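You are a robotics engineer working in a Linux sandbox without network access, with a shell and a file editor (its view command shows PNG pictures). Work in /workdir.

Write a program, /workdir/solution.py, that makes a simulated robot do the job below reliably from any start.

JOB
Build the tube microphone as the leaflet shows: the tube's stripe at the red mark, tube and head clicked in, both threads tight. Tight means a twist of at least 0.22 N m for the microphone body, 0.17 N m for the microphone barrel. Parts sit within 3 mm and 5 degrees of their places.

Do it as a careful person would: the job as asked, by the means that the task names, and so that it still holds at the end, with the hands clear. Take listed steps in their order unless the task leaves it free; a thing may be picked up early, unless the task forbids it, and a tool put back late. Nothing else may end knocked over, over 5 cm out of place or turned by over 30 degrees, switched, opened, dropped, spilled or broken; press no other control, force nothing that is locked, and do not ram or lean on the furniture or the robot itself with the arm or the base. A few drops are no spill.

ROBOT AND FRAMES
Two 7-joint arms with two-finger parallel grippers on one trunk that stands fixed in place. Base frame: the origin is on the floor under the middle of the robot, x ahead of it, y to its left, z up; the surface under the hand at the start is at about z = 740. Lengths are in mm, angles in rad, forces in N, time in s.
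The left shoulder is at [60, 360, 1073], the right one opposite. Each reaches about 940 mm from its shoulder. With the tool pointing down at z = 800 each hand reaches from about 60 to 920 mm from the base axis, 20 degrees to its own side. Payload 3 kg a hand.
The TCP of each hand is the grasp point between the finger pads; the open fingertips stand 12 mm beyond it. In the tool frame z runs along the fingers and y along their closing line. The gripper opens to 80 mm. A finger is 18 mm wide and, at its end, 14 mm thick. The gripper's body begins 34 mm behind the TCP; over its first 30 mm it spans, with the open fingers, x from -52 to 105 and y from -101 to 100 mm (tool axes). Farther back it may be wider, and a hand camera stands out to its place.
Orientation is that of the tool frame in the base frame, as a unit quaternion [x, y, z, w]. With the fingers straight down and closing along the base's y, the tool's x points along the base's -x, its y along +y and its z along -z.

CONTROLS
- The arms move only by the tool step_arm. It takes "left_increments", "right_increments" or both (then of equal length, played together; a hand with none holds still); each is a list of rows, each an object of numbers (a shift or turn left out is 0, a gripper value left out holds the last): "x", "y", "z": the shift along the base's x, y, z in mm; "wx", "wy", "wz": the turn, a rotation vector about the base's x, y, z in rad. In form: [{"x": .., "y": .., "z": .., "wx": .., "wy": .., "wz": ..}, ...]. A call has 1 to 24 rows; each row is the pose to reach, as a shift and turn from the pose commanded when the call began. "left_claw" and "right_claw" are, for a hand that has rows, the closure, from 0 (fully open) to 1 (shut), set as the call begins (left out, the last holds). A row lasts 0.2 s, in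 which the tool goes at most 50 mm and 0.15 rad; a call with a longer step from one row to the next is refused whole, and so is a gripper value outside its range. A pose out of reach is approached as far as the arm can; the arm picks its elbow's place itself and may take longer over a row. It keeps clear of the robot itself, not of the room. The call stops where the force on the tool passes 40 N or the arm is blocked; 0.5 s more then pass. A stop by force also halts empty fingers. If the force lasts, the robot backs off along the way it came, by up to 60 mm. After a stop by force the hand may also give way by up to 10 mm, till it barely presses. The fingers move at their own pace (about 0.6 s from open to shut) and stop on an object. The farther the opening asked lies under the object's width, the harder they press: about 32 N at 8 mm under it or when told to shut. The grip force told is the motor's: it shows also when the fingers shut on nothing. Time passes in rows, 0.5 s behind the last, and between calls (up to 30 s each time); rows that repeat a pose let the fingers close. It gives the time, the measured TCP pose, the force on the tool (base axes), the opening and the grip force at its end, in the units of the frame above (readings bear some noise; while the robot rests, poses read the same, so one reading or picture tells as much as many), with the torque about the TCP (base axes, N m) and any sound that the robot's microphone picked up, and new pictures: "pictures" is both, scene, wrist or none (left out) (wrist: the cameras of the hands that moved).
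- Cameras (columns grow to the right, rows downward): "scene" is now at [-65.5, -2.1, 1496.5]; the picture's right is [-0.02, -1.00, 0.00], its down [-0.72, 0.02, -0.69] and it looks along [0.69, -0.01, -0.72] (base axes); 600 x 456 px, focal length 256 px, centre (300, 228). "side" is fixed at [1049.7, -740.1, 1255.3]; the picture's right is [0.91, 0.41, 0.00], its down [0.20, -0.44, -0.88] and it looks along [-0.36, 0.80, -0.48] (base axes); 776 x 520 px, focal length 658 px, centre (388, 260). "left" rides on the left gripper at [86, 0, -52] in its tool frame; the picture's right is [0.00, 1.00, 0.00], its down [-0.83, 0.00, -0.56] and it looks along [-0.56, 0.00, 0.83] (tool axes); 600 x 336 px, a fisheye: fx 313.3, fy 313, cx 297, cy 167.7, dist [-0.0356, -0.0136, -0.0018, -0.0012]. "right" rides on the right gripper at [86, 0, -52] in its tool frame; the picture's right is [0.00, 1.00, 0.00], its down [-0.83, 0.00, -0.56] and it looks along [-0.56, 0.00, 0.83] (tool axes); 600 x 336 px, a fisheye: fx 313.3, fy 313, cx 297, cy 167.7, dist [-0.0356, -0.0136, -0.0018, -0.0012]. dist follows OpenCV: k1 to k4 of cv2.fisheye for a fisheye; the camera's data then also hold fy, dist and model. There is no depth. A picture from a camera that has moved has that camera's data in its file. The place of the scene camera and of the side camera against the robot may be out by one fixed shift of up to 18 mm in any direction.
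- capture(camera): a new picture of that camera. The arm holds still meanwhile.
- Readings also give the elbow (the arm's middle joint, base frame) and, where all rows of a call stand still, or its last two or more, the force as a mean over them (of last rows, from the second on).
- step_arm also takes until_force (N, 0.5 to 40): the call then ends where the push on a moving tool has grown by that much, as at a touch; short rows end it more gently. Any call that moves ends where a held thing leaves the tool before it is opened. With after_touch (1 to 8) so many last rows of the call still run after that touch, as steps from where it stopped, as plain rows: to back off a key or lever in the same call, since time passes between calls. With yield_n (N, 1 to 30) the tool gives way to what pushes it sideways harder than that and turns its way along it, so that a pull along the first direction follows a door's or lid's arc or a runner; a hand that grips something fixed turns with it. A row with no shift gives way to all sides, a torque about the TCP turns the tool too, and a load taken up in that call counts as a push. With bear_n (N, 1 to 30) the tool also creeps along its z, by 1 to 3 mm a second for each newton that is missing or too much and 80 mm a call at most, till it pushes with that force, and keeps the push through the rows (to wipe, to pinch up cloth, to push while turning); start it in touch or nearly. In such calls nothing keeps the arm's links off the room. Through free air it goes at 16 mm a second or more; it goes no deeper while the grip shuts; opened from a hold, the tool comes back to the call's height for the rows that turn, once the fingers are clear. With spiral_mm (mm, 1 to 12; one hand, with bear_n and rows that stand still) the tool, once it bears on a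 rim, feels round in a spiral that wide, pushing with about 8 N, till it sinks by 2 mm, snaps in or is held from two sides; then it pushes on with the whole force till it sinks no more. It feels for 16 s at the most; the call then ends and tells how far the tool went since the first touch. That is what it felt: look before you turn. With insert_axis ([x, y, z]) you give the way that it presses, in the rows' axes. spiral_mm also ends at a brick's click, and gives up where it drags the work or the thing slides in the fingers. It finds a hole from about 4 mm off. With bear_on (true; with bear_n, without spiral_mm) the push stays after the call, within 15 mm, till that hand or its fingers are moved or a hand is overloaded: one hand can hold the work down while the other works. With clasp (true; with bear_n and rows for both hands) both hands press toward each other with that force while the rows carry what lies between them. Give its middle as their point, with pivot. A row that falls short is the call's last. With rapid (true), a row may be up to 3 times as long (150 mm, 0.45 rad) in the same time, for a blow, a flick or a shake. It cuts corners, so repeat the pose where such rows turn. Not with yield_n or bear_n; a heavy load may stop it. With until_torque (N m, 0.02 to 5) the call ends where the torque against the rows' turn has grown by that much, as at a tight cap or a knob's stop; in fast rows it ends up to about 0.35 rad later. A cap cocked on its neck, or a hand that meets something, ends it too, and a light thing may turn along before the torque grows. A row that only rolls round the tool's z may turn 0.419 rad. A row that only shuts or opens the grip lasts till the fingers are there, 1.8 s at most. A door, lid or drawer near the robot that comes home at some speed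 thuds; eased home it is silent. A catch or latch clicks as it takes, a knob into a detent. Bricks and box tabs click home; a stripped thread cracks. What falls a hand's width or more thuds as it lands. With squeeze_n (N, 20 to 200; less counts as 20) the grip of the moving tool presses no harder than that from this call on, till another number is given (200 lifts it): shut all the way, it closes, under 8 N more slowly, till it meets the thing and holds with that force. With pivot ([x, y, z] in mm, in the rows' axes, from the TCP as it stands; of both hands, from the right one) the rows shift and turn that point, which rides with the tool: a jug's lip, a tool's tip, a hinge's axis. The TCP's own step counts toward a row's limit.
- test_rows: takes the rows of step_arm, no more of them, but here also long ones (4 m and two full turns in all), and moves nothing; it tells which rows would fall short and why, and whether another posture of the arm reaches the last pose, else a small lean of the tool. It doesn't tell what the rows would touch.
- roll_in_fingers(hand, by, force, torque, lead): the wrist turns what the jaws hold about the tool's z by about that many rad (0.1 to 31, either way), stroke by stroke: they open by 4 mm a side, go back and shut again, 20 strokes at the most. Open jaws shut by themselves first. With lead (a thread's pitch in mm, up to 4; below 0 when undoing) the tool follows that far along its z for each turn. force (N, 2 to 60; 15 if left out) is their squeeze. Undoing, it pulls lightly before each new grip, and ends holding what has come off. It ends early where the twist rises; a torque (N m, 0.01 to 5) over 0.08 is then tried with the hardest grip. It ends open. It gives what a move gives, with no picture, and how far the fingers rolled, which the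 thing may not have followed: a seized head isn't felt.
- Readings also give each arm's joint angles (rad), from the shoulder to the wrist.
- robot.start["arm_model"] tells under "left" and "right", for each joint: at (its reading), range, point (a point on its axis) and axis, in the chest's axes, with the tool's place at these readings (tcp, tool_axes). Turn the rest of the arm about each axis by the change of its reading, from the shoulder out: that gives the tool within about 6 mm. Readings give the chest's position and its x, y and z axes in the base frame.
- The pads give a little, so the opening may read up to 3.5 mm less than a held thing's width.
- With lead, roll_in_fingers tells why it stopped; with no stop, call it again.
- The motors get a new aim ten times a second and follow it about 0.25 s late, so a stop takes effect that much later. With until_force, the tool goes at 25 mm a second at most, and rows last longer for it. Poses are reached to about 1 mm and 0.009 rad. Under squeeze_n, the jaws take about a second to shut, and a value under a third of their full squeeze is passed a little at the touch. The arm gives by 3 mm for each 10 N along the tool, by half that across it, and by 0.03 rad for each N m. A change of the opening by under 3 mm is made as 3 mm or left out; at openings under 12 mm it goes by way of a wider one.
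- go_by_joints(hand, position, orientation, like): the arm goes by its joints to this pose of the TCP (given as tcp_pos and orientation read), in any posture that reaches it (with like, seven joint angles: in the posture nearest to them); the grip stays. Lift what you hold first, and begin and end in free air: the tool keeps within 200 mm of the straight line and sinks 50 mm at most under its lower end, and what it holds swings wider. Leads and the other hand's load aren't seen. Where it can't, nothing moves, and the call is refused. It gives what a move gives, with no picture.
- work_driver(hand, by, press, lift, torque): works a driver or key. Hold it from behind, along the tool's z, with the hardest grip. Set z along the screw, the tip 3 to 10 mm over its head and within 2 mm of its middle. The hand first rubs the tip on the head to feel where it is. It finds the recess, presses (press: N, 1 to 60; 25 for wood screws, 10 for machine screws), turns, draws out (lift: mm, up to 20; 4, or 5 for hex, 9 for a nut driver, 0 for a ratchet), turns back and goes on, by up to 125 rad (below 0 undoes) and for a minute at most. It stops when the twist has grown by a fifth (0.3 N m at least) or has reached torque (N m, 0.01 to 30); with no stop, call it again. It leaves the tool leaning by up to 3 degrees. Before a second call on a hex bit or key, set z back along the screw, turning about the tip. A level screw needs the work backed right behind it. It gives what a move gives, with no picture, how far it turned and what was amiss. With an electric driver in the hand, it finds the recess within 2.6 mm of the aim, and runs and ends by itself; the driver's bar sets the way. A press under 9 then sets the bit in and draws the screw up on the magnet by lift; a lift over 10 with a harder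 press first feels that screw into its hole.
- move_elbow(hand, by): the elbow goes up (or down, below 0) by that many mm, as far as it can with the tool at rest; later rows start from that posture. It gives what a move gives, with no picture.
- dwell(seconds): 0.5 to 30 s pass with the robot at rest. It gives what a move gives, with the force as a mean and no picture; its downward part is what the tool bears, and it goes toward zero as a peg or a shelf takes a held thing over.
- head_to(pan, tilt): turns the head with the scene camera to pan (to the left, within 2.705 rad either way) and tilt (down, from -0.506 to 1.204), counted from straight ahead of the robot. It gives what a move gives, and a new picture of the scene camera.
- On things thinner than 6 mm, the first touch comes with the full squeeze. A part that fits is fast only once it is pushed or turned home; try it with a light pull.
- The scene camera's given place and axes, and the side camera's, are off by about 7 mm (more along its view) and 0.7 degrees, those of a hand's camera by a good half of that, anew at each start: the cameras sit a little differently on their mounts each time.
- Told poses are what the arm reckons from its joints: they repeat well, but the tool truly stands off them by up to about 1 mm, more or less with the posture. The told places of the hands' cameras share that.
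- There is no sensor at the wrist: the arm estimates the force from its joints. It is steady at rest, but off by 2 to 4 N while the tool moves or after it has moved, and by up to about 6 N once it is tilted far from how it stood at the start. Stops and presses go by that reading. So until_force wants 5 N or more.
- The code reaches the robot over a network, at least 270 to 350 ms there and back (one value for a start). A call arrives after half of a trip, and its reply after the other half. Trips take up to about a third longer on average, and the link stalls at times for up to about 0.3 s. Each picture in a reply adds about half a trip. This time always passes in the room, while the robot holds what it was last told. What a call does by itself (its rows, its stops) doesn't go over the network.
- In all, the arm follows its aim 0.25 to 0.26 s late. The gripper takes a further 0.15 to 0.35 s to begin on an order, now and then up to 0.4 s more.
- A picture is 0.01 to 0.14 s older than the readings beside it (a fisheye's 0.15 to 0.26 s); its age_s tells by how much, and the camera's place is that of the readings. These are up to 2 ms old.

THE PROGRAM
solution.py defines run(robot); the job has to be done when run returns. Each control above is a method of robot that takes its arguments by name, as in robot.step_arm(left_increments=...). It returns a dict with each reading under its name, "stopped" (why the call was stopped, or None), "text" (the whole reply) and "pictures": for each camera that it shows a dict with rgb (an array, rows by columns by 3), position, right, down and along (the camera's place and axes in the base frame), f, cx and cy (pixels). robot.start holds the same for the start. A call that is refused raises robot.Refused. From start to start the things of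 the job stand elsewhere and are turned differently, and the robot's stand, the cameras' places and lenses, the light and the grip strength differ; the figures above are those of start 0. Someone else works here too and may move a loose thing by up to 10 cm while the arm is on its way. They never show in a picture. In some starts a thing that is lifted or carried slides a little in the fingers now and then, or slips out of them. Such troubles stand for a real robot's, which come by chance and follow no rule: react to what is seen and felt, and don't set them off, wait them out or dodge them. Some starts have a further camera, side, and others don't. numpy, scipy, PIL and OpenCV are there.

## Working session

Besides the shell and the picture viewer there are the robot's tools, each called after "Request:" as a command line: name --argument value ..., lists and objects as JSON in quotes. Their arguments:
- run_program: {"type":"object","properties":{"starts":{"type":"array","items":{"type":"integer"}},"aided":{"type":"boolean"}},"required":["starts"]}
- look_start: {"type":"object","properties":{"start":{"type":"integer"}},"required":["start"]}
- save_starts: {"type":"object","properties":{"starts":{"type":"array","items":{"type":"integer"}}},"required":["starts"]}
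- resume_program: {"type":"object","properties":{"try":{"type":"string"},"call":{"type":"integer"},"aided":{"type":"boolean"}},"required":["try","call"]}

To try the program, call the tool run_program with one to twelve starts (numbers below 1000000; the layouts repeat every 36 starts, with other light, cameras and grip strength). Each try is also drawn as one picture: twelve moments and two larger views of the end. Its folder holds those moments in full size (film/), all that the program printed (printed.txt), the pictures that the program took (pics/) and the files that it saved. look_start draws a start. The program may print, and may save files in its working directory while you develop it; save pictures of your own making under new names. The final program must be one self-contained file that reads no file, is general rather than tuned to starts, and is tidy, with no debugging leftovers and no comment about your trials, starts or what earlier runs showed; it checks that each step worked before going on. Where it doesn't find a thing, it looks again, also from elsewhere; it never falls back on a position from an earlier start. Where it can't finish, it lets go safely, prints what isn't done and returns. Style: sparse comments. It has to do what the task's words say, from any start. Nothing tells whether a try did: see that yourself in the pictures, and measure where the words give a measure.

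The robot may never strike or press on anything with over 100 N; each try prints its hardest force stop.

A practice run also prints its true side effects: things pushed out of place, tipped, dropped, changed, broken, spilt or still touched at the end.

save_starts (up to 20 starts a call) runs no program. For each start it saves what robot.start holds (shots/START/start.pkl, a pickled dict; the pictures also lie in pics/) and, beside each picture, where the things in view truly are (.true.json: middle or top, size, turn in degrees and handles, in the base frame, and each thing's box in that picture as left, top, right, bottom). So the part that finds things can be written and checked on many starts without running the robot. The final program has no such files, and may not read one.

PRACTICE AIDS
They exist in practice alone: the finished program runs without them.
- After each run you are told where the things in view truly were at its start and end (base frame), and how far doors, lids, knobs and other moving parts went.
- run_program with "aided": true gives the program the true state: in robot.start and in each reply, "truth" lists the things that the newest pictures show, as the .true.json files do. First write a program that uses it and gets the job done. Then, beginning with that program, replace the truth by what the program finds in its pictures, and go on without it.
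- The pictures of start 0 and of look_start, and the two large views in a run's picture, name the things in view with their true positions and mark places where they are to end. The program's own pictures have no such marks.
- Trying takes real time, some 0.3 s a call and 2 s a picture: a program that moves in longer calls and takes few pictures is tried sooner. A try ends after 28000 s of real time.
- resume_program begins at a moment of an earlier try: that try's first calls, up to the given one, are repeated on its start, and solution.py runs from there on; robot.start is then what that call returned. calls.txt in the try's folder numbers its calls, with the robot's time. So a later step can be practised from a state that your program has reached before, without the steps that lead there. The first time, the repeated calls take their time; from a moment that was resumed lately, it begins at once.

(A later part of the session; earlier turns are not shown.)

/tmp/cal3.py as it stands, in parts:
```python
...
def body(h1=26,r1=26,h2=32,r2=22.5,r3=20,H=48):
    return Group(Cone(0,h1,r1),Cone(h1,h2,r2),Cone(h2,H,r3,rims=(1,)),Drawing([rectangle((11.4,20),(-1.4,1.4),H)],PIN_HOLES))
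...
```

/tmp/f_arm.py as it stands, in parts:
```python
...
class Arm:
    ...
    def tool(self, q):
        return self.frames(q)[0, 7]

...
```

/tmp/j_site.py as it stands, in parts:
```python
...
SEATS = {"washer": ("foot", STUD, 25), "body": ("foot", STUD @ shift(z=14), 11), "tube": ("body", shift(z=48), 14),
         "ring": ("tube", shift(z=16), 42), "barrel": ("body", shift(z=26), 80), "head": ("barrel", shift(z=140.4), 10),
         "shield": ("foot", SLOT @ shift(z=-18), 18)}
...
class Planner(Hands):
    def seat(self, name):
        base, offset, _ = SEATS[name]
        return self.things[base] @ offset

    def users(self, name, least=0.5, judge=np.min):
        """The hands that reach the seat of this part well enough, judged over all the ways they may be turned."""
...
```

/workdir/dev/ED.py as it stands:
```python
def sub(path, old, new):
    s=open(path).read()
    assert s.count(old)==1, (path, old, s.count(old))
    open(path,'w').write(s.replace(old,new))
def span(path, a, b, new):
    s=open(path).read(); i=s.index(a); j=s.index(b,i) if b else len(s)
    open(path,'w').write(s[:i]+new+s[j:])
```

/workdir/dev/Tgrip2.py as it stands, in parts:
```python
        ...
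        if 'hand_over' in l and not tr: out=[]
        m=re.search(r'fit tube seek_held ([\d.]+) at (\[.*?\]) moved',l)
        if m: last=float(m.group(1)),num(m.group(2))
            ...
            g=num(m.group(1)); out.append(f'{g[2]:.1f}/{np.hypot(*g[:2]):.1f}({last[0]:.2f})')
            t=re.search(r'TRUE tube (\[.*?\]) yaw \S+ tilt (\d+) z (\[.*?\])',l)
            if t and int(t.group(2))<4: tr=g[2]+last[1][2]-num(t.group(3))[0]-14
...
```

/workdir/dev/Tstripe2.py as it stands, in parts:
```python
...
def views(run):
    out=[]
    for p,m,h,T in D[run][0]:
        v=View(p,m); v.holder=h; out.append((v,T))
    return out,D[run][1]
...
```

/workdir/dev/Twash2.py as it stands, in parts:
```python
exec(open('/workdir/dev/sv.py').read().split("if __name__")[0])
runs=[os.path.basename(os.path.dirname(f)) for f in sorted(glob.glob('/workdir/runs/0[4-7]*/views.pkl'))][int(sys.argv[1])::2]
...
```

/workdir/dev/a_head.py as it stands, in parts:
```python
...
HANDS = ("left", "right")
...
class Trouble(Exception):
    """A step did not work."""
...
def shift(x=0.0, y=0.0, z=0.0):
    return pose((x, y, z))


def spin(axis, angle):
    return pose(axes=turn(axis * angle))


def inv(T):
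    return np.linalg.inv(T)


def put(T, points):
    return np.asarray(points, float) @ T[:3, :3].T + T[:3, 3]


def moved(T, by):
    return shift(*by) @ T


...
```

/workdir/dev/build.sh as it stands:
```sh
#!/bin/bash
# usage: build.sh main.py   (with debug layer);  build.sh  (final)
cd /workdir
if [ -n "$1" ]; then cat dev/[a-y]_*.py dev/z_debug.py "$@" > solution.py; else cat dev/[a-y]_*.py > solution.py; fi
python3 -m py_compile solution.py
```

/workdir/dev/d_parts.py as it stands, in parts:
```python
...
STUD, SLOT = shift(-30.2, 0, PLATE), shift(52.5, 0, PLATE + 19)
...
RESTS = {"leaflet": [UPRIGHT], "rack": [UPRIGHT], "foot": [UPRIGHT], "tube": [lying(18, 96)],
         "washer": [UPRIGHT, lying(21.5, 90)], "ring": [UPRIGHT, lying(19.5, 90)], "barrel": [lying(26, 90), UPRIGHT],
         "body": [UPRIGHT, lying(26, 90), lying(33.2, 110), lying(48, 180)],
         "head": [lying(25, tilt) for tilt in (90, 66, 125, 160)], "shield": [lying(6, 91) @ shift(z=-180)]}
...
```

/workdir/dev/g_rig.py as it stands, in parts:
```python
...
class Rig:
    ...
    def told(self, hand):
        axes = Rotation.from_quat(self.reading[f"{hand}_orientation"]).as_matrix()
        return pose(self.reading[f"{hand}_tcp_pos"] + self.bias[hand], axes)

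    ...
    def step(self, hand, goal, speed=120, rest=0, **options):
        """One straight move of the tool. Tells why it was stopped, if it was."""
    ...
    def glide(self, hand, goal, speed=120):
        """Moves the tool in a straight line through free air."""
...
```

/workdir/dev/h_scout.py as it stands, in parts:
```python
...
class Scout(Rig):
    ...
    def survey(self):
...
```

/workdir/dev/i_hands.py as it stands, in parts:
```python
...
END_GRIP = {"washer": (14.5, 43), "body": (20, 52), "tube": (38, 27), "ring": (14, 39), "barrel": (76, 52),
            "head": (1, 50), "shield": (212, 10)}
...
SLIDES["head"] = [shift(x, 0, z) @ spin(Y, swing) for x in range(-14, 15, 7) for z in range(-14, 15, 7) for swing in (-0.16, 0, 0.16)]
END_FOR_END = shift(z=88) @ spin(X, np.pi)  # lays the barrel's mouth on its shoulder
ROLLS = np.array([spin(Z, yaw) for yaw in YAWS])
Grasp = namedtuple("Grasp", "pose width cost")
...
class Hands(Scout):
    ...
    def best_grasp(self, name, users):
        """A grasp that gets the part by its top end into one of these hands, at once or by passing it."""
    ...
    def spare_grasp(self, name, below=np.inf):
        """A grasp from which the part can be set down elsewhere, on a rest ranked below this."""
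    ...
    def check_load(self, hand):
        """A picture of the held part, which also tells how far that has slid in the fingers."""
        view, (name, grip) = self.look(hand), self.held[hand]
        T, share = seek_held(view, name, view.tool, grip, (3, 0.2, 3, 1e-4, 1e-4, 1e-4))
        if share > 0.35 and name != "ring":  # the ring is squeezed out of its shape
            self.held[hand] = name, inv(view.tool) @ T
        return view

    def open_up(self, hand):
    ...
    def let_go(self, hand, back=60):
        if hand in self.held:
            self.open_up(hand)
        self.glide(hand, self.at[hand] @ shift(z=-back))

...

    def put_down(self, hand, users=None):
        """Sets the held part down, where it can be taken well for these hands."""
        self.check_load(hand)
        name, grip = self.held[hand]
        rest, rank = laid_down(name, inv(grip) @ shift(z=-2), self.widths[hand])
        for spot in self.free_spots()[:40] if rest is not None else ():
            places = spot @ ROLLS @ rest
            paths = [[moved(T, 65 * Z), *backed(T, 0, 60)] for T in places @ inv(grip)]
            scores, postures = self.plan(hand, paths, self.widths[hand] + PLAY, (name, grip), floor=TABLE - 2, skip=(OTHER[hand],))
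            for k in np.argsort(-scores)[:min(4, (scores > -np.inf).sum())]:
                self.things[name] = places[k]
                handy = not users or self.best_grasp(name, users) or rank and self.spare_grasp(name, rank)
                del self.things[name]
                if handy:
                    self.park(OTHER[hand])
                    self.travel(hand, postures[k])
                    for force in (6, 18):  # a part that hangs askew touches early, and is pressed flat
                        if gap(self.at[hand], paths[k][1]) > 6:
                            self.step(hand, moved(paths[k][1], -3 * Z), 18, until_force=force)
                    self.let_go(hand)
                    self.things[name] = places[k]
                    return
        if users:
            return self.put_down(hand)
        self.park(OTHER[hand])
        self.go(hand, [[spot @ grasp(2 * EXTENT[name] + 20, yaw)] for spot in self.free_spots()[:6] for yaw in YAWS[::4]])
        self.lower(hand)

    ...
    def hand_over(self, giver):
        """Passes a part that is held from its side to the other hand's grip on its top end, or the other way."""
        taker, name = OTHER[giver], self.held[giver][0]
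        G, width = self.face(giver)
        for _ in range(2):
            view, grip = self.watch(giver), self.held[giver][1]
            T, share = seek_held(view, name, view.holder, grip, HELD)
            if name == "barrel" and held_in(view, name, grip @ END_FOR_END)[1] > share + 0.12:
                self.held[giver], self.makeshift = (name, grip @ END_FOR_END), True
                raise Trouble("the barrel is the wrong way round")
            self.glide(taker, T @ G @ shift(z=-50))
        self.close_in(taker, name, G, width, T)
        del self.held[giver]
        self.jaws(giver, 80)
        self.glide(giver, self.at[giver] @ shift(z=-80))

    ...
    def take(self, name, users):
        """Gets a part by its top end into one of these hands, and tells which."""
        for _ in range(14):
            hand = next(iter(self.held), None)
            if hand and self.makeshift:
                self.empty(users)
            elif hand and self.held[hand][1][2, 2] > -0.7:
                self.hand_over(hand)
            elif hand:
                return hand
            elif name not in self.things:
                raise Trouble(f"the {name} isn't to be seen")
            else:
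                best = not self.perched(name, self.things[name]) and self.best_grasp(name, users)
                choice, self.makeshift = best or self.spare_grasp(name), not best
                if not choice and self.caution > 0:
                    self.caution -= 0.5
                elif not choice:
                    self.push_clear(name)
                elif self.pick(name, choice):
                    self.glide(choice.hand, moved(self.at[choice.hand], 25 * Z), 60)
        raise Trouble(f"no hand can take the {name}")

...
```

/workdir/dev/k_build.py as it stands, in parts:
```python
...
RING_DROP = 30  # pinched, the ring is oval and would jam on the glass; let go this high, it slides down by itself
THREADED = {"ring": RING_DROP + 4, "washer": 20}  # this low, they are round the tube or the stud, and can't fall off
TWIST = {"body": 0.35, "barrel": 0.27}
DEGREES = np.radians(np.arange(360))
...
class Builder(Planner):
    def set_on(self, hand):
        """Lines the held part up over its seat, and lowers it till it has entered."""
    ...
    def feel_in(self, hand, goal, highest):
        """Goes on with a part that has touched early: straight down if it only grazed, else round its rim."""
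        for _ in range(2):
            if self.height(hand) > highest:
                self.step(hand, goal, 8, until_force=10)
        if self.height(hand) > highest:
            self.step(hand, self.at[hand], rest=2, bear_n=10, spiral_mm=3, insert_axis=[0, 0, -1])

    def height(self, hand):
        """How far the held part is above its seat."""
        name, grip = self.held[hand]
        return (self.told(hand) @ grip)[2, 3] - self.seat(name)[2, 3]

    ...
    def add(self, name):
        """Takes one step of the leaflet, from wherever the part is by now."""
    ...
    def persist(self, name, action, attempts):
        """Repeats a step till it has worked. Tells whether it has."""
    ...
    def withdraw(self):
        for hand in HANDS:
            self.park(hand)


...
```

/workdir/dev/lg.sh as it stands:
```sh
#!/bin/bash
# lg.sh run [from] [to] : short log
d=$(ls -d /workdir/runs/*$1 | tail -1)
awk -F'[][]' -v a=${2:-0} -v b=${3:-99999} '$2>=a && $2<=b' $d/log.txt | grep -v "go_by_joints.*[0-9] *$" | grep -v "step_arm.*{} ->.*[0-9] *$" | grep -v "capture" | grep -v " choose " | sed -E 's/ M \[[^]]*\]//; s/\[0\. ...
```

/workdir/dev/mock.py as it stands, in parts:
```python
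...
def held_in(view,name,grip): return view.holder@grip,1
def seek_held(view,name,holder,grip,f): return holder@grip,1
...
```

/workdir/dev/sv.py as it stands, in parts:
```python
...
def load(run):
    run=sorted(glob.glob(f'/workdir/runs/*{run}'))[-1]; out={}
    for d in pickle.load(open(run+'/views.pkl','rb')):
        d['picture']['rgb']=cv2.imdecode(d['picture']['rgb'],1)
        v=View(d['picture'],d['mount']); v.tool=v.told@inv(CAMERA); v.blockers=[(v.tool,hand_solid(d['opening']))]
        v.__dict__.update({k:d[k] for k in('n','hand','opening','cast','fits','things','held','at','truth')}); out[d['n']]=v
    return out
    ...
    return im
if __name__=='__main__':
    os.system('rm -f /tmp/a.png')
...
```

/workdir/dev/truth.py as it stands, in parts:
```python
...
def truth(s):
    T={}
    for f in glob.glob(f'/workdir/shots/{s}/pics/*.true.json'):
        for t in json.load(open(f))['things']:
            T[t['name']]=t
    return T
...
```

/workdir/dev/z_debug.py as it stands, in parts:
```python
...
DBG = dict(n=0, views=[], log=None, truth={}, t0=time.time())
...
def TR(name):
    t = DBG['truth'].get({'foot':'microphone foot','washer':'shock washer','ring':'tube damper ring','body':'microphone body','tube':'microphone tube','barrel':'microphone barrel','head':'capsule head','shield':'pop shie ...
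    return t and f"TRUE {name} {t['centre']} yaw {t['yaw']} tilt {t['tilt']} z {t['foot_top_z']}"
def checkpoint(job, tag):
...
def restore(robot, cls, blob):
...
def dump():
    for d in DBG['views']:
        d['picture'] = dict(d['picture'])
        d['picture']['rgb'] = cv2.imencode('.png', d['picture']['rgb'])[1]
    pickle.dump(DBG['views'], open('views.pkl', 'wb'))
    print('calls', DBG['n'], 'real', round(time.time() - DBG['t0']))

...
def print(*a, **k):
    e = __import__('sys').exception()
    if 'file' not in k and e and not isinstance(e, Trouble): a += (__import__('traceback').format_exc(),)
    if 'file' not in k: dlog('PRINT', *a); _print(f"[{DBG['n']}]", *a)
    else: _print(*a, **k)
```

```bash
cd /workdir/dev; cat > Tgrip3.py <<'EOF'
exec(open('/workdir/dev/sv.py').read().split("if __name__")[0])
F=(3,0.2,3,1e-4,1e-4,1e-4); F0=(3,0.2,1e-4,1e-4,1e-4,1e-4)
def old(v,grip):
    T,s=seek_held(v,'tube',v.tool,grip,F); return inv(v.tool)@T if s>0.35 else grip
def new(v,grip):
    T,s=seek_held(v,'tube',v.tool,grip,F)
    if (inv(v.tool)@T)[2,3]<grip[2,3]: T,s=seek_held(v,'tube',v.tool,grip,F0)
    return inv(v.tool)@T if s>0.35 else grip
res={'old':[],'new':[]}
for d in sorted(glob.glob('/workdir/runs/0[5-7]*_start*/views.pkl')):
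    run=d.split('/')[3]
    if 'TRUE tube' not in open(d.replace('views.pkl','log.txt')).read(): continue
    V=load(run); vs=[v for v in V.values() if v.held.get(v.hand,('',))[0]=='tube' and v.held[v.hand][1][2,2]<-0.9 and any(f[0]=='tube' and f[4]=='seek_held' for f in v.fits)][:4]
    if len(vs)<4 or not any(f[0]=='group' for f in vs[-1].fits) or 'microphone tube' not in vs[-1].truth: continue
    out=[]
    for nm,f in (('old',old),('new',new)):
        t=vs[0].held[vs[0].hand][1][:3,3]
        for k,v in enumerate(vs):
            g=v.held[v.hand][1].copy(); g[:3,3]=t if k!=1 else spin(Y,0)[:3,:3]@(t+(g[:3,3]-prev))
            if k==0: prev=old(v,g)[:3,3]
            t=f(v,g)[:3,3]
        g[:3,3]=t; T=v.tool@g; tr=v.truth['microphone tube']; tb=v.truth['microphone body']
        foot=[x[1] for x in v.fits if x[0]=='group'][-1]; body=foot@inv(v.things['foot'])@v.things['body']
        lat=(put(T,22*Z)[:2]-body[:2,3])-(np.array(tr['centre'][:2])-tb['centre'][:2])
        e=(np.hypot(*lat),T[2,3]-tr['foot_top_z'][0]-14); res[nm].append(e); out.append(f'{nm} lat {e[0]:.1f} dz {e[1]:.1f}')
    print(run,*out,flush=True)
for k,v in res.items(): print(k,np.sqrt((np.array(v)**2).mean(0)),abs(np.array(v)).max(0))
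EOF
OMP_NUM_THREADS=1 python3 Tgrip3.py
```

```text
059_start336 old lat 1.0 dz 1.5 new lat 3.4 dz -1.2
059_start344 old lat 1.8 dz 0.0 new lat 2.1 dz -0.4
059_start345 old lat 0.2 dz 0.9 new lat 0.4 dz 0.4
059_start346 old lat 1.9 dz 4.6 new lat 0.8 dz 0.1
059_start347 old lat 0.8 dz -0.2 new lat 1.3 dz -0.9
059_start348 old lat 0.4 dz 1.7 new lat 1.3 dz -1.5
059_start349 old lat 1.5 dz -0.0 new lat 1.5 dz -0.0
059_start350 old lat 0.4 dz 0.7 new lat 0.3 dz 0.6
059_start351 old lat 2.0 dz 5.0 new lat 2.4 dz 0.2
059_start352 old lat 2.4 dz -0.4 new lat 2.7 dz -0.9
059_start353 old lat 1.6 dz -1.6 new lat 1.9 dz -2.0
059_start354 old lat 0.9 dz 2.3 new lat 1.9 dz -2.1
065_start374 old lat 1.3 dz 3.9 new lat 1.7 dz -1.4
065_start377 old lat 0.9 dz 1.6 new lat 0.6 dz -0.7
068_start383 old lat 1.0 dz -0.1 new lat 1.0 dz -0.1
068_start389 old lat 1.9 dz -0.2 new lat 2.4 dz -0.7
070_start391 old lat 0.7 dz -0.1 new lat 0.7 dz -0.3
072_start360 old lat 1.3 dz 1.6 new lat 1.7 dz 0.9
072_start364 old lat 1.1 dz -0.1 new lat 1.4 dz -0.5
072_start399 old lat 2.7 dz 6.0 new lat 0.9 dz -0.0
old [1.45 2.43] [2.7  6.04]
new [1.71 0.97] [3.35 2.1 ]
```

```bash
cd /workdir/dev; mkdir -p old10; cp [a-k]_*.py old10/; cat > /tmp/e1.py <<'EOF'
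import sys; sys.path.insert(0,'/workdir/dev')
from ED import *
H='/workdir/dev/i_hands.py'; K='/workdir/dev/k_build.py'
sub(H,'''        if share > 0.35 and name != "ring":  # the ring is squeezed out of its shape
            self.held[hand] = name, inv(view.tool) @ T
        return view
''','''        grip = inv(view.tool) @ T
        if name == "tube" and grip[2, 2] < -0.98:  # from above, its glass can look nearer than the grasp allows
            grip[2, 3] = max(grip[2, 3], END_GRIP[name][0] - 2)
        if share > 0.35 and name != "ring":  # the ring is squeezed out of its shape
            self.held[hand] = name, grip
        return view
''')
sub(H,'''    def put_down(self, hand, users=None):
''','''    def handy(self, name, T, users, rank):
        """Whether a part set down at T could be taken for these hands, or at least be turned onto a better rest."""
        self.things[name] = T
        choice = self.best_grasp(name, users) or rank and self.spare_grasp(name, rank)
        del self.things[name]
        return bool(choice)

    def put_down(self, hand, users=None):
''')
sub(H,'''                self.things[name] = places[k]
                handy = not users or self.best_grasp(name, users) or rank and self.spare_grasp(name, rank)
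                del self.things[name]
                if handy:
''','''                tipped = [spot @ ROLLS[k] @ RESTS[name][1]] if name == "head" else []  # it may sink onto its stem
                if not users or all(self.handy(name, T, users, rank) for T in (places[k], *tipped)):
''')
sub(H,'''END_FOR_END = shift(z=88) @ spin(X, np.pi)  # lays the barrel's mouth on its shoulder
''','''END_FOR_END = {name: shift(z=length) @ spin(X, np.pi) for name, length in (("washer", 14), ("ring", 12), ("barrel", 88))}
''')
sub(H,'''held_in(view, name, grip @ END_FOR_END)[1] > share + 0.12:
                self.held[giver], self.makeshift = (name, grip @ END_FOR_END), True''','''held_in(view, name, grip @ END_FOR_END[name])[1] > share + 0.12:
                self.held[giver], self.makeshift = (name, grip @ END_FOR_END[name]), True''')
sub(H,'''                raise Trouble(f"the {name} isn't to be seen")
            else:
''','''                raise Trouble(f"the {name} isn't to be seen")
            else:
                if name in ("washer", "ring") and self.things[name][0, 2] > 0.5:  # on edge, the nearer face is to be its top
                    self.things[name] = self.things[name] @ END_FOR_END[name]
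''')
sub(K,'''        if self.height(hand) > highest:
            self.step(hand, self.at[hand], rest=2, bear_n=10, spiral_mm=3, insert_axis=[0, 0, -1])
''','''        if self.held[hand][0] == "shield":  # too limber to be slid about, it is lifted and set down a little aside
            for aside in PROBES @ self.seat("shield")[:3, :2].T:
                if self.height(hand) > highest:
                    self.glide(hand, moved(goal, aside + (SEATS["shield"][2] + 6) * Z), 30)
                    self.step(hand, moved(goal, aside), 15, until_force=7)
        elif self.height(hand) > highest:
            self.step(hand, self.at[hand], rest=2, bear_n=10, spiral_mm=3, insert_axis=[0, 0, -1])
''')
sub(K,'''TWIST = {''','''PROBES = np.array([(1.5, 0), (-1.5, 0), (0, 2), (0, -2), (3, 0), (-3, 0), (1.5, 2), (-1.5, -2), (1.5, -2), (-1.5, 2)])
TWIST = {''')
EOF
python3 /tmp/e1.py; grep -n "END_FOR_END" *.py | grep -v "^T"; ./build.sh dev/main.py; cat main.py; time ./all.sh mock.py
```

```text
i_hands.py:17:END_FOR_END = {name: shift(z=length) @ spin(X, np.pi) for name, length in (("washer", 14), ("ring", 12), ("barrel", 88))}
i_hands.py:293:            if name == "barrel" and held_in(view, name, grip @ END_FOR_END[name])[1] > share + 0.12:
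i_hands.py:294:                self.held[giver], self.makeshift = (name, grip @ END_FOR_END[name]), True
i_hands.py:352:                    self.things[name] = self.things[name] @ END_FOR_END[name]
solution_debug046.py:1182:END_FOR_END = shift(z=88) @ spin(X, np.pi)  # lays the barrel's mouth on its shoulder
solution_debug046.py:1428:            if name == "barrel" and held_in(view, name, grip @ END_FOR_END)[1] > share + 0.12:
solution_debug046.py:1429:                self.held[giver], self.makeshift = (name, grip @ END_FOR_END), True
solution_final047.py:1182:END_FOR_END = shift(z=88) @ spin(X, np.pi)  # lays the barrel's mouth on its shoulder
solution_final047.py:1428:            if name == "barrel" and held_in(view, name, grip @ END_FOR_END)[1] > share + 0.12:
solution_final047.py:1429:                self.held[giver], self.makeshift = (name, grip @ END_FOR_END), True
solution_final060.py:1210:END_FOR_END = shift(z=88) @ spin(X, np.pi)  # lays the barrel's mouth on its shoulder
solution_final060.py:1466:            if name == "barrel" and held_in(view, name, grip @ END_FOR_END)[1] > share + 0.12:
solution_final060.py:1467:                self.held[giver], self.makeshift = (name, grip @ END_FOR_END), True
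solution_final064.py:1238:END_FOR_END = shift(z=88) @ spin(X, np.pi)  # lays the barrel's mouth on its shoulder
solution_final064.py:1494:            if name == "barrel" and held_in(view, name, grip @ END_FOR_END)[1] > share + 0.12:
solution_final064.py:1495:                self.held[giver], self.makeshift = (name, grip @ END_FOR_END), True
solution_final067.py:1238:END_FOR_END = shift(z=88) @ spin(X, np.pi)  # lays the barrel's mouth on its shoulder
solution_final067.py:1497:            if name == "barrel" and held_in(view, name, grip @ END_FOR_END)[1] > share + 0.12:
solution_final067.py:1498:                self.held[giver], self.makeshift = (name, grip @ END_FOR_END), True
_run = run
def run(robot):
    try: _run(robot)
    finally: dump()
 0 18 274 d23.0(5s) | Bs+5 | d1.0(2s) | fetch head
 1 17 272 d22.9(5s) | Bt-2 | Bs+3 | d0.0(2s)
 2 11 238 d0.0(2s)
 3 27 298 d23.0(3s) | Bs+5 | Bt-2 | d2.0(10s) | Bt-2 | Bs+12 | d0.0(2s)
 4 60 340 d21.3(4s) | Ss-2 | Bt-8 | d4.0(24s) | Bs+3 | d1.0(15s) | St-1 | Bt-3 | d0.0(2s)
 5 14 252 d1.0(2s) | fetch head
 6 13 234 d0.0(2s)
 7 12 227 d0.0(2s)
 8 12 233 d0.0(2s)
 9 20 272 d21.9(7s) | Bt-5 | Bs+3 | d0.0(2s)
10 13 243 d0.0(2s)
11 13 235 d0.0(2s)
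12 17 266 d1.0(3s) | fetch head
13 13 229 d0.0(2s)
14 12 235 d0.0(1s)
15 41 342 d22.3(17s) | Bt-4 | d4.0(8s) | fetch washer | fetch body | fetch tube | fetch head
16 47 319 d20.0(13s) | Bt-10 | Bs-7 | d2.0(19s) | fetch head | pass shield
17 13 247 d0.0(2s)
18 19 249 d20.0(7s) | Bt-4 | d0.0(2s)
19 22 275 d20.0(8s) | Bt+4 | d1.0(2s) | fetch barrel
20 22 305 d23.0(3s) | Bt+1 | Bs+5 | d2.0(5s) | fetch tube | fetch head
21 37 274 d2.0(12s) | Bs-1 | Bt-7 | d1.0(2s) | nudge tube [  0. -42.] | daring tube
22 16 259 d2.0(2s) | daring tube | fetch head
23 12 248 d0.0(1s)
24 64 289 d20.0(17s) | Ss-2 | d2.0(34s) | fetch barrel | pass shield
25 13 256 d1.0(2s) | fetch head
26 31 283 d2.0(17s) | Bt-2 | St-7 | d1.0(2s) | fetch barrel
27 14 239 d0.0(3s)
28 11 232 d0.0(2s)
29 16 267 d20.0(3s) | St+3 | Bt-2 | d0.0(2s)
30 24 297 d20.0(8s) | Bs-1 | d2.0(2s) | fetch tube | fetch head
31 22 251 d1.0(9s) | Bs+2 | d0.0(2s)
32 22 325 d21.5(4s) | Bt-10 | d3.0(3s) | fetch body | fetch tube | fetch head
33 12 234 d0.0(2s)
34 13 245 d1.0(3s) | fetch tube
35 19 264 d2.0(8s) | St-8 | d0.0(2s)
real	6m42.711s
user	12m37.155s
sys	0m7.854s
```

```bash
cd /workdir/dev; grep -l BLOB *.py *.sh 2>/dev/null; ls ../runs/072_start360 ../runs/072_start298; cat res*.sh 2>/dev/null; sed -n '620,626p' ../runs/072_start360/calls.txt; grep -n "CHECKPOINT" ../runs/072_start360/log.txt ../runs/072_start298/log.txt; ls | tail -30
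```

```text
main_b.py
main_r.py
resume.sh
../runs/072_start298:
calls.txt
cp_31_foot.pkl
cp_31_washer.pkl
film
film.png
log.txt
pics
printed.txt
solution.py
views.pkl

../runs/072_start360:
calls.txt
cp_312_tube.pkl
cp_385_ring.pkl
cp_415_barrel.pkl
cp_481_head.pkl
cp_49_foot.pkl
cp_624_shield.pkl
cp_70_washer.pkl
cp_95_body.pkl
film
film.png
log.txt
pics
printed.txt
solution.py
views.pkl
#!/bin/bash
# usage: resume.sh main.py checkpoint.pkl
cd /workdir; dev/build.sh $1; echo "BLOB='$(base64 -w0 $2)'" >> solution.py
620 1434.1 s step_arm
621 1439.1 s step_arm
622 1441.4 s step_arm
623 1442.8 s step_arm
624 1443.2 s capture
625 1446.3 s step_arm
626 1449.4 s go_by_joints
../runs/072_start360/log.txt:70:[49] CHECKPOINT foot
../runs/072_start360/log.txt:139:[70] CHECKPOINT washer
../runs/072_start360/log.txt:193:[95] CHECKPOINT body
../runs/072_start360/log.txt:508:[312] CHECKPOINT tube
../runs/072_start360/log.txt:631:[385] CHECKPOINT ring
../runs/072_start360/log.txt:687:[415] CHECKPOINT barrel
../runs/072_start360/log.txt:785:[481] CHECKPOINT head
../runs/072_start360/log.txt:985:[624] CHECKPOINT shield
../runs/072_start298/log.txt:44:[31] CHECKPOINT foot
../runs/072_start298/log.txt:62:[31] CHECKPOINT washer
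main_full.py
main_r.py
main_survey.py
main_x.py
main_y.py
main_z.py
mock.py
mont.py
mounts.pkl
off.py
old
old10
old2
old3
old4
old5
old6
old7
old8
old9
resume.sh
solution_debug046.py
solution_final047.py
solution_final060.py
solution_final064.py
solution_final067.py
sv.py
top.py
truth.py
z_debug.py
```

```bash
cd /workdir/dev; cat > main_p.py <<'EOF'
# probing test: the shield is aimed beside its slot on purpose
def run(robot):
    job = Builder(robot)
    try:
        job.survey(); job.persist('foot', job.place_foot, 4)
        hand = job.take('shield', job.users('shield'))
        for off in [(2, 0), (-2, 0), (0, 2.5), (0, -2.5), (3, 1), (-2, -2), (0, 0)]:
            SEATS['shield'] = ('foot', SLOT @ shift(*off, -18), 18)
            n = DBG['n']
            try:
                job.set_on(hand); print(off, 'in', round(job.height(hand), 1), DBG['n'] - n, inv(job.held[hand][1])[:3, 3])
                if off != (0, 0): job.glide(hand, moved(job.at[hand], 45 * Z), 30)
            except Trouble as e: print(off, e, DBG['n'] - n)
        job.let_go(hand); job.withdraw()
    finally: dump()
EOF
./build.sh dev/main_p.py
```

```text
(no output)
```

Request:
run_program --starts '[362,366,367,368]' --aided true

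```text
start 362: the program ran to its end; ended at 239 s after 136 calls; force stops 0; side effects: none; picture: runs/073_start362/film.png
truly, at the start (base frame, mm): microphone foot middle [572.0, -107.0, 762.0], turned 92.0 degrees; shock washer middle [689.0, -113.0, 747.0], turned 138.0 degrees; tube damper ring middle [818.0, 37.0, 746.0], turned -52.0 degrees; pop shield middle [590.0, 332.0, 852.0], turned 90.0 degrees; microphone body middle [561.0, -361.0, 764.0], turned 109.0 degrees; microphone tube middle [678.0, 134.0, 756.0], turned 149.0 degrees; microphone barrel middle [679.0, -295.0, 766.0], turned 91.0 degrees; capsule head middle [692.0, 242.0, 765.0], turned -179.0 degrees; leaflet middle [368.0, -41.0, 873.0], turned 92.0 degrees; drum head middle [440.0, -655.0, 809.0], turned -90.0 degrees
truly, at the end (base frame, mm): microphone foot middle [572.0, -107.0, 762.0], turned 92.0 degrees; shock washer middle [689.0, -113.0, 747.0], turned 138.0 degrees; tube damper ring middle [818.0, 37.0, 746.0], turned -52.0 degrees; pop shield middle [570.0, -55.0, 871.0], turned 92.0 degrees; microphone body middle [561.0, -361.0, 764.0], turned 109.0 degrees; microphone tube middle [678.0, 134.0, 756.0], turned 149.0 degrees; microphone barrel middle [679.0, -295.0, 766.0], turned 91.0 degrees; capsule head middle [692.0, 242.0, 765.0], turned -179.0 degrees; drum head middle [440.0, -655.0, 809.0], turned -90.0 degrees
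[56] (2, 0) in 1.6 15 [  0.01   0.16 211.98]
[65] (-2, 0) in 1.5 8 [ -0.04   0.42 212.08]
[74] (0, 2.5) in 3.1 8 [  0.11   0.08 211.12]
[83] (0, -2.5) in 1.4 8 [  0.06  -0.53 211.64]
[115] (3, 1) the shield doesn't go on 31
[123] (-2, -2) in 3.2 8 [  0.04   1.46 210.18]
[132] (0, 0) in 1.9 8 [  0.08   1.33 210.23]
[136] calls 136 real 306

start 366: the program ran to its end; ended at 290 s after 145 calls; force stops 0; side effects: none; picture: runs/073_start366/film.png
truly, at the start (base frame, mm): microphone foot middle [646.0, 101.0, 762.0], turned 89.0 degrees; shock washer middle [494.0, 227.0, 747.0], turned -143.0 degrees; tube damper ring middle [589.0, -140.0, 746.0], turned 165.0 degrees; pop shield middle [710.0, -382.0, 852.0], turned -90.0 degrees; microphone body middle [440.0, -57.0, 764.0], turned -83.0 degrees; microphone tube middle [705.0, -91.0, 756.0], turned -123.0 degrees; microphone barrel middle [445.0, 112.0, 766.0], turned 99.0 degrees; capsule head middle [506.0, -150.0, 765.0], turned -169.0 degrees; leaflet middle [913.0, 36.0, 873.0], turned -96.0 degrees
truly, at the end (base frame, mm): microphone foot middle [646.0, 101.0, 762.0], turned 89.0 degrees; shock washer middle [494.0, 227.0, 747.0], turned -143.0 degrees; tube damper ring middle [589.0, -140.0, 746.0], turned 165.0 degrees; pop shield middle [647.0, 153.0, 871.0], turned -92.0 degrees; microphone body middle [440.0, -57.0, 764.0], turned -83.0 degrees; microphone tube middle [705.0, -91.0, 756.0], turned -123.0 degrees; microphone barrel middle [445.0, 112.0, 766.0], turned 99.0 degrees; capsule head middle [506.0, -150.0, 765.0], turned -169.0 degrees
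[71] (2, 0) in 0.9 10 [  0.11   0.2  212.42]
[80] (-2, 0) in 1.6 8 [  0.22   0.64 211.52]
[93] (0, 2.5) in 0.7 12 [  0.12   0.36 212.1 ]
[104] (0, -2.5) in 1.3 10 [  0.17   0.47 211.9 ]
[123] (3, 1) in 3.2 18 [  0.13  -1.45 210.45]
[132] (-2, -2) in 3.0 8 [  0.21  -0.53 210.29]
[141] (0, 0) in 1.8 8 [  0.09  -1.58 210.52]
[145] calls 145 real 400

start 367: the program ran to its end; ended at 237 s after 132 calls; force stops 0; side effects: none; picture: runs/073_start367/film.png
truly, at the start (base frame, mm): microphone foot middle [654.0, -41.0, 762.0], turned -5.0 degrees; shock washer middle [695.0, 171.0, 747.0], turned -116.0 degrees; tube damper ring middle [578.0, 211.0, 746.0], turned 127.0 degrees; pop shield middle [590.0, 432.0, 852.0], turned 90.0 degrees; microphone body middle [598.0, -182.0, 764.0], turned -84.0 degrees; microphone tube middle [803.0, 258.0, 756.0], turned -50.0 degrees; microphone barrel middle [675.0, -285.0, 766.0], turned 127.0 degrees; capsule head middle [636.0, 360.0, 769.0], turned -1.0 degrees; leaflet middle [382.0, 10.0, 873.0], turned 94.0 degrees; drum head middle [440.0, -555.0, 809.0], turned -90.0 degrees
truly, at the end (base frame, mm): microphone foot middle [654.0, -41.0, 762.0], turned -5.0 degrees; shock washer middle [695.0, 171.0, 747.0], turned -116.0 degrees; tube damper ring middle [578.0, 211.0, 746.0], turned 127.0 degrees; pop shield middle [706.0, -45.0, 871.0], turned 175.0 degrees; microphone body middle [598.0, -182.0, 764.0], turned -84.0 degrees; microphone tube middle [803.0, 258.0, 756.0], turned -50.0 degrees; microphone barrel middle [675.0, -285.0, 766.0], turned 127.0 degrees; capsule head middle [636.0, 360.0, 769.0], turned -1.0 degrees; drum head middle [440.0, -555.0, 809.0], turned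 -90.0 degrees
[52] (2, 0) in 3.0 10 [  0.1   -0.72 210.23]
[65] (-2, 0) in 2.7 12 [  0.23  -0.8  210.4 ]
[78] (0, 2.5) in 3.7 12 [  0.19  -0.77 209.44]
[95] (0, -2.5) in 2.7 16 [  0.14  -0.72 210.12]
[110] (3, 1) in 2.7 14 [  0.09  -1.05 210.28]
[119] (-2, -2) in 3.1 8 [  0.22  -1.46 209.87]
[128] (0, 0) in 2.2 8 [  0.03  -1.68 210.4 ]
[132] calls 132 real 303

start 368: the program ran to its end; ended at 228 s after 126 calls; force stops 0; side effects: none; picture: runs/073_start368/film.png
truly, at the start (base frame, mm): microphone foot middle [508.0, -121.0, 762.0], turned 147.0 degrees; shock washer middle [505.0, -303.0, 747.0], turned -9.0 degrees; tube damper ring middle [750.0, -115.0, 746.0], turned 121.0 degrees; pop shield middle [710.0, -582.0, 852.0], turned -90.0 degrees; microphone body middle [590.0, 93.0, 764.0], turned -17.0 degrees; microphone tube middle [588.0, -287.0, 756.0], turned -5.0 degrees; microphone barrel middle [739.0, 8.0, 766.0], turned -12.0 degrees; capsule head middle [611.0, -478.0, 765.0], turned 167.0 degrees
truly, at the end (base frame, mm): microphone foot middle [508.0, -121.0, 762.0], turned 147.0 degrees; shock washer middle [505.0, -303.0, 747.0], turned -9.0 degrees; tube damper ring middle [750.0, -115.0, 746.0], turned 121.0 degrees; pop shield middle [464.0, -93.0, 871.0], turned 147.0 degrees; microphone body middle [590.0, 93.0, 764.0], turned -17.0 degrees; microphone tube middle [588.0, -287.0, 756.0], turned -5.0 degrees; microphone barrel middle [739.0, 8.0, 766.0], turned -12.0 degrees; capsule head middle [611.0, -478.0, 765.0], turned 167.0 degrees; leaflet middle [541.0, 690.0, 873.0], turned 90.0 degrees
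[49] (2, 0) in 1.3 10 [  0.01   0.51 211.72]
[59] (-2, 0) in 1.7 9 [ -0.07   0.47 211.76]
[68] (0, 2.5) in 1.8 8 [  0.05   0.49 211.48]
[85] (0, -2.5) in 2.7 16 [  0.    -0.52 210.61]
[104] (3, 1) in 1.6 18 [ -0.     0.17 211.31]
[113] (-2, -2) in 1.4 8 [ -0.07   0.68 211.55]
[122] (0, 0) in 2.0 8 [  0.06   1.36 210.75]
[126] calls 126 real 301
```

```bash
cd /workdir/dev; python3 - <<'EOF'
from ED import *
sub('k_build.py','''THREADED = {"ring": RING_DROP + 4, "washer": 20}  # this low, they are round the tube or the stud, and can't fall off''','''THREADED = {"ring": RING_DROP + 4, "washer": 20, "shield": 6}  # this low, they can no longer fall off''')
EOF
cat > main_w.py <<'EOF'
def run(robot):
    job = restore(robot, Builder, BLOB); DBG['n'] = 53
    try:
        job.at = {h: job.told(h) for h in HANDS}; job.things.pop('washer')
        job.persist('washer', lambda: job.add('washer'), 5); job.withdraw()
    finally: dump()
EOF
./resume.sh dev/main_w.py runs/072_start298/cp_31_washer.pkl
```

```text
(no output)
```

Request:
resume_program --try "072_start298" --call 53 --aided true

```text
start 298: the program ran to its end; ended at 1425 s after 619 calls; force stops 0; side effects: tm damper is still touched; picture: runs/074_start298/film.png
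truly, at the start (base frame, mm): microphone foot middle [678.0, 0.0, 762.0], turned 128.0 degrees; shock washer middle [843.0, -33.0, 747.0], turned 114.0 degrees; tube damper ring middle [790.0, 343.0, 746.0], turned 50.0 degrees; pop shield middle [640.0, 382.0, 852.0], turned 90.0 degrees; microphone body middle [775.0, -223.0, 764.0], turned -114.0 degrees; microphone tube middle [655.0, 174.0, 756.0], turned -103.0 degrees; microphone barrel middle [552.0, -282.0, 766.0], turned 172.0 degrees; capsule head middle [517.0, 353.0, 765.0], turned 129.0 degrees; leaflet middle [415.0, 30.0, 873.0], turned 88.0 degrees; drum head middle [490.0, -605.0, 809.0], turned -90.0 degrees
truly, at the end (base frame, mm): microphone foot middle [678.0, 0.0, 762.0], turned 128.0 degrees; shock washer middle [405.0, 523.0, 1118.0], turned 156.0 degrees; tube damper ring middle [790.0, 343.0, 746.0], turned 50.0 degrees; pop shield middle [640.0, 382.0, 852.0], turned 90.0 degrees; microphone body middle [775.0, -223.0, 764.0], turned -114.0 degrees; microphone tube middle [655.0, 174.0, 756.0], turned -103.0 degrees; microphone barrel middle [552.0, -282.0, 766.0], turned 172.0 degrees; capsule head middle [517.0, 353.0, 765.0], turned 129.0 degrees; drum head middle [490.0, -605.0, 809.0], turned -90.0 degrees
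[53] Trouble with the washer: the washer isn't to be seen.
[221] Trouble with the washer: no hand can take the washer.
[373] Trouble with the washer: no hand can take the washer.
[530] Trouble with the washer: no hand can take the washer.
[669] Trouble with the washer: no hand can take the washer.
[672] calls 672 real 1481
```

```bash
cd /workdir/dev; W=200 ./lg.sh 074_start298 54 222 | grep -v " fit " | cut -c1-200 | head -90
```

```text
[80] best washer q 0.58 [ 762.82 -162.95 761.44] hd -27 tilt 90
[86] best tube q 0.42 [675.12 179.9 757.59] hd -164 tilt 96
[86] spot tube True [674.88 180.27 757.41] hd -164 tilt 96
[86] confirm tube True [674.88 180.27 757.41] hd -164 tilt 96 TRUE tube [655.0, 174.0, 756.0] yaw -103.0 tilt 96 z [732.0, 779.0]
[92] spot washer True [ 762.92 -162.97 761.49] hd -28 tilt 90
[92] confirm washer True [ 762.92 -162.97 761.49] hd -28 tilt 90 TRUE washer [769.0, -166.0, 762.0] yaw -118.0 tilt 90 z [732.0, 792.0]
[93] t214 step_arm right {'right_claw': 0.26} -> [ 762.4 -163.3 871.6] F [ 0.8 -0.8 -0.4] w 58.7 0.0 
[96] spot washer True [ 774.73 -169.08 762.04] hd 152 tilt 90
[99] spot washer True [ 774.29 -169.42 762.62] hd 152 tilt 90
[103] t228 step_arm right [ 16.18 -8.73 -16.95 0. 0. 0. ] {'until_force': 12} -> [ 759.4 -161.1 762.7] F [ 0.2 2. -0.8] w 58.7 0.1 
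[104] t229 step_arm right {'right_claw': 0.61} -> [ 759.7 -161.2 762.7] F [ 1. 1.4 -0.7] w 41.0 36.5 
[106] check_load right washer at [-0.21 0. 17.18] z [-0.68 -0. -0.73] TRUE washer [769.0, -165.0, 787.0] yaw -118.0 tilt 90 z [757.0, 817.0]
[107] check_load right washer at [-0.18 -0. 17.18] z [-0.68 -0. -0.73] TRUE washer [769.0, -165.0, 787.0] yaw -118.0 tilt 90 z [757.0, 817.0]
[112] t253 step_arm right [ 0.41 0.1 -67.89 0. 0. 0. ] {'until_force': 6} -> [ 602.3 -132. 762.6] F [0. 0.3 0.8] w 41.0 36.4 stopped in row 19 (right hand): felt; 
[113] t255 step_arm right {'right_claw': 0.29} -> [ 602.3 -132. 762.6] F [0.2 0.5 0.9] w 57.0 0.2 
[114] put_down right 
[114] put_down right 
[115] t265 step_arm right {'right_claw': 1.0} -> [ 634.3 -162.6 803.8] F [-1.9 -0.9 0.9] w 0.0 24.6 
[119] t273 step_arm right [ 0.53 -1.54 -29.96 0. 0. 0. ] {'until_force': 8} -> [ 576.7 -104.9 758.2] F [1.5 1.8 1.8] w 0.0 24.1 
[120] t277 step_arm right [ 42.43 -42.43 0. 0. 0. 0. ] {'until_force': 10} -> [ 619.5 -147.2 758.3] F [0.1 1.4 0.4] w 0.0 24.7 
[122] t281 step_arm right {'right_claw': 0.0} -> [ 617.6 -142.4 837.9] F [1.2 1. 0.5] w 79.7 0.0 
[123] spot washer True [ 635.35 -163.37 762.01] hd 142 tilt 90
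[123] push_clear washer 
[127] t290 step_arm left {'left_claw': 0.26} -> [ 399.8 519.6 1130.3] F [ 1. -0.1 1.1] w 58.9 0.0 
[132] spot washer True [ 634.84 -162.65 762.14] hd 142 tilt 90
[135] spot washer True [ 634.53 -162.48 762.51] hd 142 tilt 90
[139] t308 step_arm left [ 14.59 -11.23 -16.91 0. 0. 0. ] {'until_force': 12} -> [ 622.1 -152.7 762.6] F [0.7 0.4 1.2] w 58.9 0.1 
[140] t310 step_arm left {'left_claw': 0.61} -> [ 622.2 -152.6 762.8] F [0.8 0.3 1.2] w 40.0 33.2 
[142] check_load left washer at [-1.96 -0. 16.99] z [-0.68 -0. -0.73] TRUE washer [630.0, -159.0, 786.0] yaw 53.0 tilt 90 z [757.0, 815.0]
[143] check_load left washer at [-2.26 -0.02 16.93] z [-0.68 -0. -0.73] TRUE washer [630.0, -159.0, 786.0] yaw 53.0 tilt 90 z [757.0, 815.0]
[148] t338 step_arm left [ 1.11 0.07 -68. 0. 0. 0. ] {'until_force': 6} -> [784.4 115.6 762.7] F [-0.4 1.7 3.7] w 40.0 32.8 stopped in row 19 (left hand): felt; 
[149] t339 step_arm left {'left_claw': 0.3} -> [784.4 115.5 762.6] F [-0.1 2.1 2.7] w 56.1 0.0 
[150] put_down left 
[150] put_down left 
[151] t343 step_arm left {'left_claw': 0.26} -> [741.7 104.3 803.6] F [-0.4 1.4 1.1] w 59.1 0.0 
[153] spot washer True [799.66 120.43 761.8 ] hd -165 tilt 90
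[156] spot washer True [799.19 120.08 762.06] hd -165 tilt 90
[160] t353 step_arm left [ 17.77 4.73 -16.94 0. 0. 0. ] {'until_force': 12} -> [784.8 115.5 761.1] F [-0.7 -0.2 2.1] w 59.1 0.0 
[161] t355 step_arm left {'left_claw': 0.61} -> [784.6 115.1 761.2] F [-0.8 0.2 2. ] w 40.0 32.2 
[163] check_load left washer at [-0.04 -0.02 16.58] z [-0.68 0. -0.73] TRUE washer [794.0, 117.0, 787.0] yaw 105.0 tilt 90 z [758.0, 816.0]
[164] check_load left washer at [-0.42 -0.04 16.54] z [-0.68 0. -0.73] TRUE washer [794.0, 117.0, 787.0] yaw 105.0 tilt 90 z [758.0, 816.0]
[167] t378 step_arm left [ 1.05 -0.01 -67.96 -0. -0. -0. ] {'until_force': 6} -> [786.2 111.6 761.4] F [0. 1. 3.6] w 40.0 32.2 stopped in row 19 (left hand): felt; 
[168] t380 step_arm left {'left_claw': 0.3} -> [786.2 111.6 761.4] F [0.1 1. 3.4] w 56.1 0.0 
[169] put_down left 
[169] put_down left 
[170] t383 step_arm left {'left_claw': 0.26} -> [748.4 89.8 802.5] F [ 0.4 -0.4 1.7] w 59.1 0.0 
[173] spot washer True [799.65 120.8 761.56] hd -149 tilt 91
[176] spot washer True [799.31 120.32 761.76] hd -149 tilt 90
[180] t396 step_arm left [ 11.59 6.93 -21.04 0. 0. 0. ] {'until_force': 12} -> [785.8 110.8 761.8] F [-1.2 0.4 1.7] w 59.1 0.1 
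[181] t398 step_arm left {'left_claw': 0.61} -> [785.8 111.6 761.9] F [-0.7 0.2 1.5] w 40.0 32.4 
[183] check_load left washer at [-0.21 -0. 17. ] z [-0.84 -0. -0.54] TRUE washer [795.0, 116.0, 786.0] yaw 121.0 tilt 90 z [757.0, 815.0]
[184] check_load left washer at [-0.28 -0. 16.96] z [-0.84 -0. -0.54] TRUE washer [795.0, 116.0, 786.0] yaw 121.0 tilt 90 z [757.0, 815.0]
[187] t424 step_arm left [ 1.05 -0.74 -67.37 0. -0. 0. ] {'until_force': 6} -> [784. 114.4 760.4] F [-2.7 0. 4.5] w 40.0 31.5 
[188] t426 step_arm left {'left_claw': 0.3} -> [785. 114.5 759.5] F [-1.2 -0.1 2.3] w 56.1 0.2 
[189] put_down left 
[189] put_down left 
[190] t429 step_arm left {'left_claw': 0.26} -> [752.8 106.1 810.2] F [ 0.2 -0.2 0.9] w 59.1 0.0 
[193] spot washer True [800.37 119.56 761.85] hd -165 tilt 90
[196] spot washer True [800.11 118.93 762.15] hd -165 tilt 90
[200] t442 step_arm left [ 17.73 4.78 -16.96 0. 0. 0. ] {'until_force': 12} -> [784.2 114.2 761.7] F [-0.8 0.6 2.3] w 59.1 0.0 
[201] t444 step_arm left {'left_claw': 0.61} -> [784.8 113.7 762.2] F [-0.4 0.4 1.4] w 40.0 32.4 
[203] check_load left washer at [-0.79 -0.04 17.48] z [-0.68 -0. -0.73] TRUE washer [795.0, 116.0, 786.0] yaw 105.0 tilt 90 z [757.0, 815.0]
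[204] check_load left washer at [-0.9 -0.08 17.46] z [-0.68 -0. -0.73] TRUE washer [795.0, 116.0, 786.0] yaw 105.0 tilt 90 z [757.0, 815.0]
[207] t467 step_arm left [ 1.59 0.21 -68.48 -0. -0. 0. ] {'until_force': 6} -> [785.8 111.1 762. ] F [0.2 0.7 2.4] w 40.0 32.6 stopped in row 20 (left hand): felt; 
[208] t469 step_arm left {'left_claw': 0.3} -> [785.8 111.1 761.9] F [0. 0.8 1.9] w 56.1 0.0 
[209] put_down left 
[209] put_down left 
[210] t472 step_arm left {'left_claw': 0.26} -> [748.2 90.3 803.1] F [-0.2 1.4 2.4] w 59.1 0.1 
[212] spot washer True [799.9 119.92 761.79] hd -150 tilt 90
[215] spot washer True [799.86 119.67 762.22] hd -150 tilt 90
[219] t482 step_arm left [ 15.93 9.09 -16.99 0. 0. 0. ] {'until_force': 12} -> [786.4 110.8 761.9] F [-0.4 1. 1.7] w 59.1 0.1 
[220] t484 step_arm left {'left_claw': 0.61} -> [786.5 110.9 762. ] F [-0.3 0.9 2. ] w 40.0 32.9 
[221] PRINT Trouble with the washer: no hand can take the washer.
[222] check_load left washer at [-0.5 -0.02 16.95] z [-0.68 0. -0.73] TRUE washer [795.0, 116.0, 786.0] yaw 120.0 tilt 90 z [757.0, 815.0]
```

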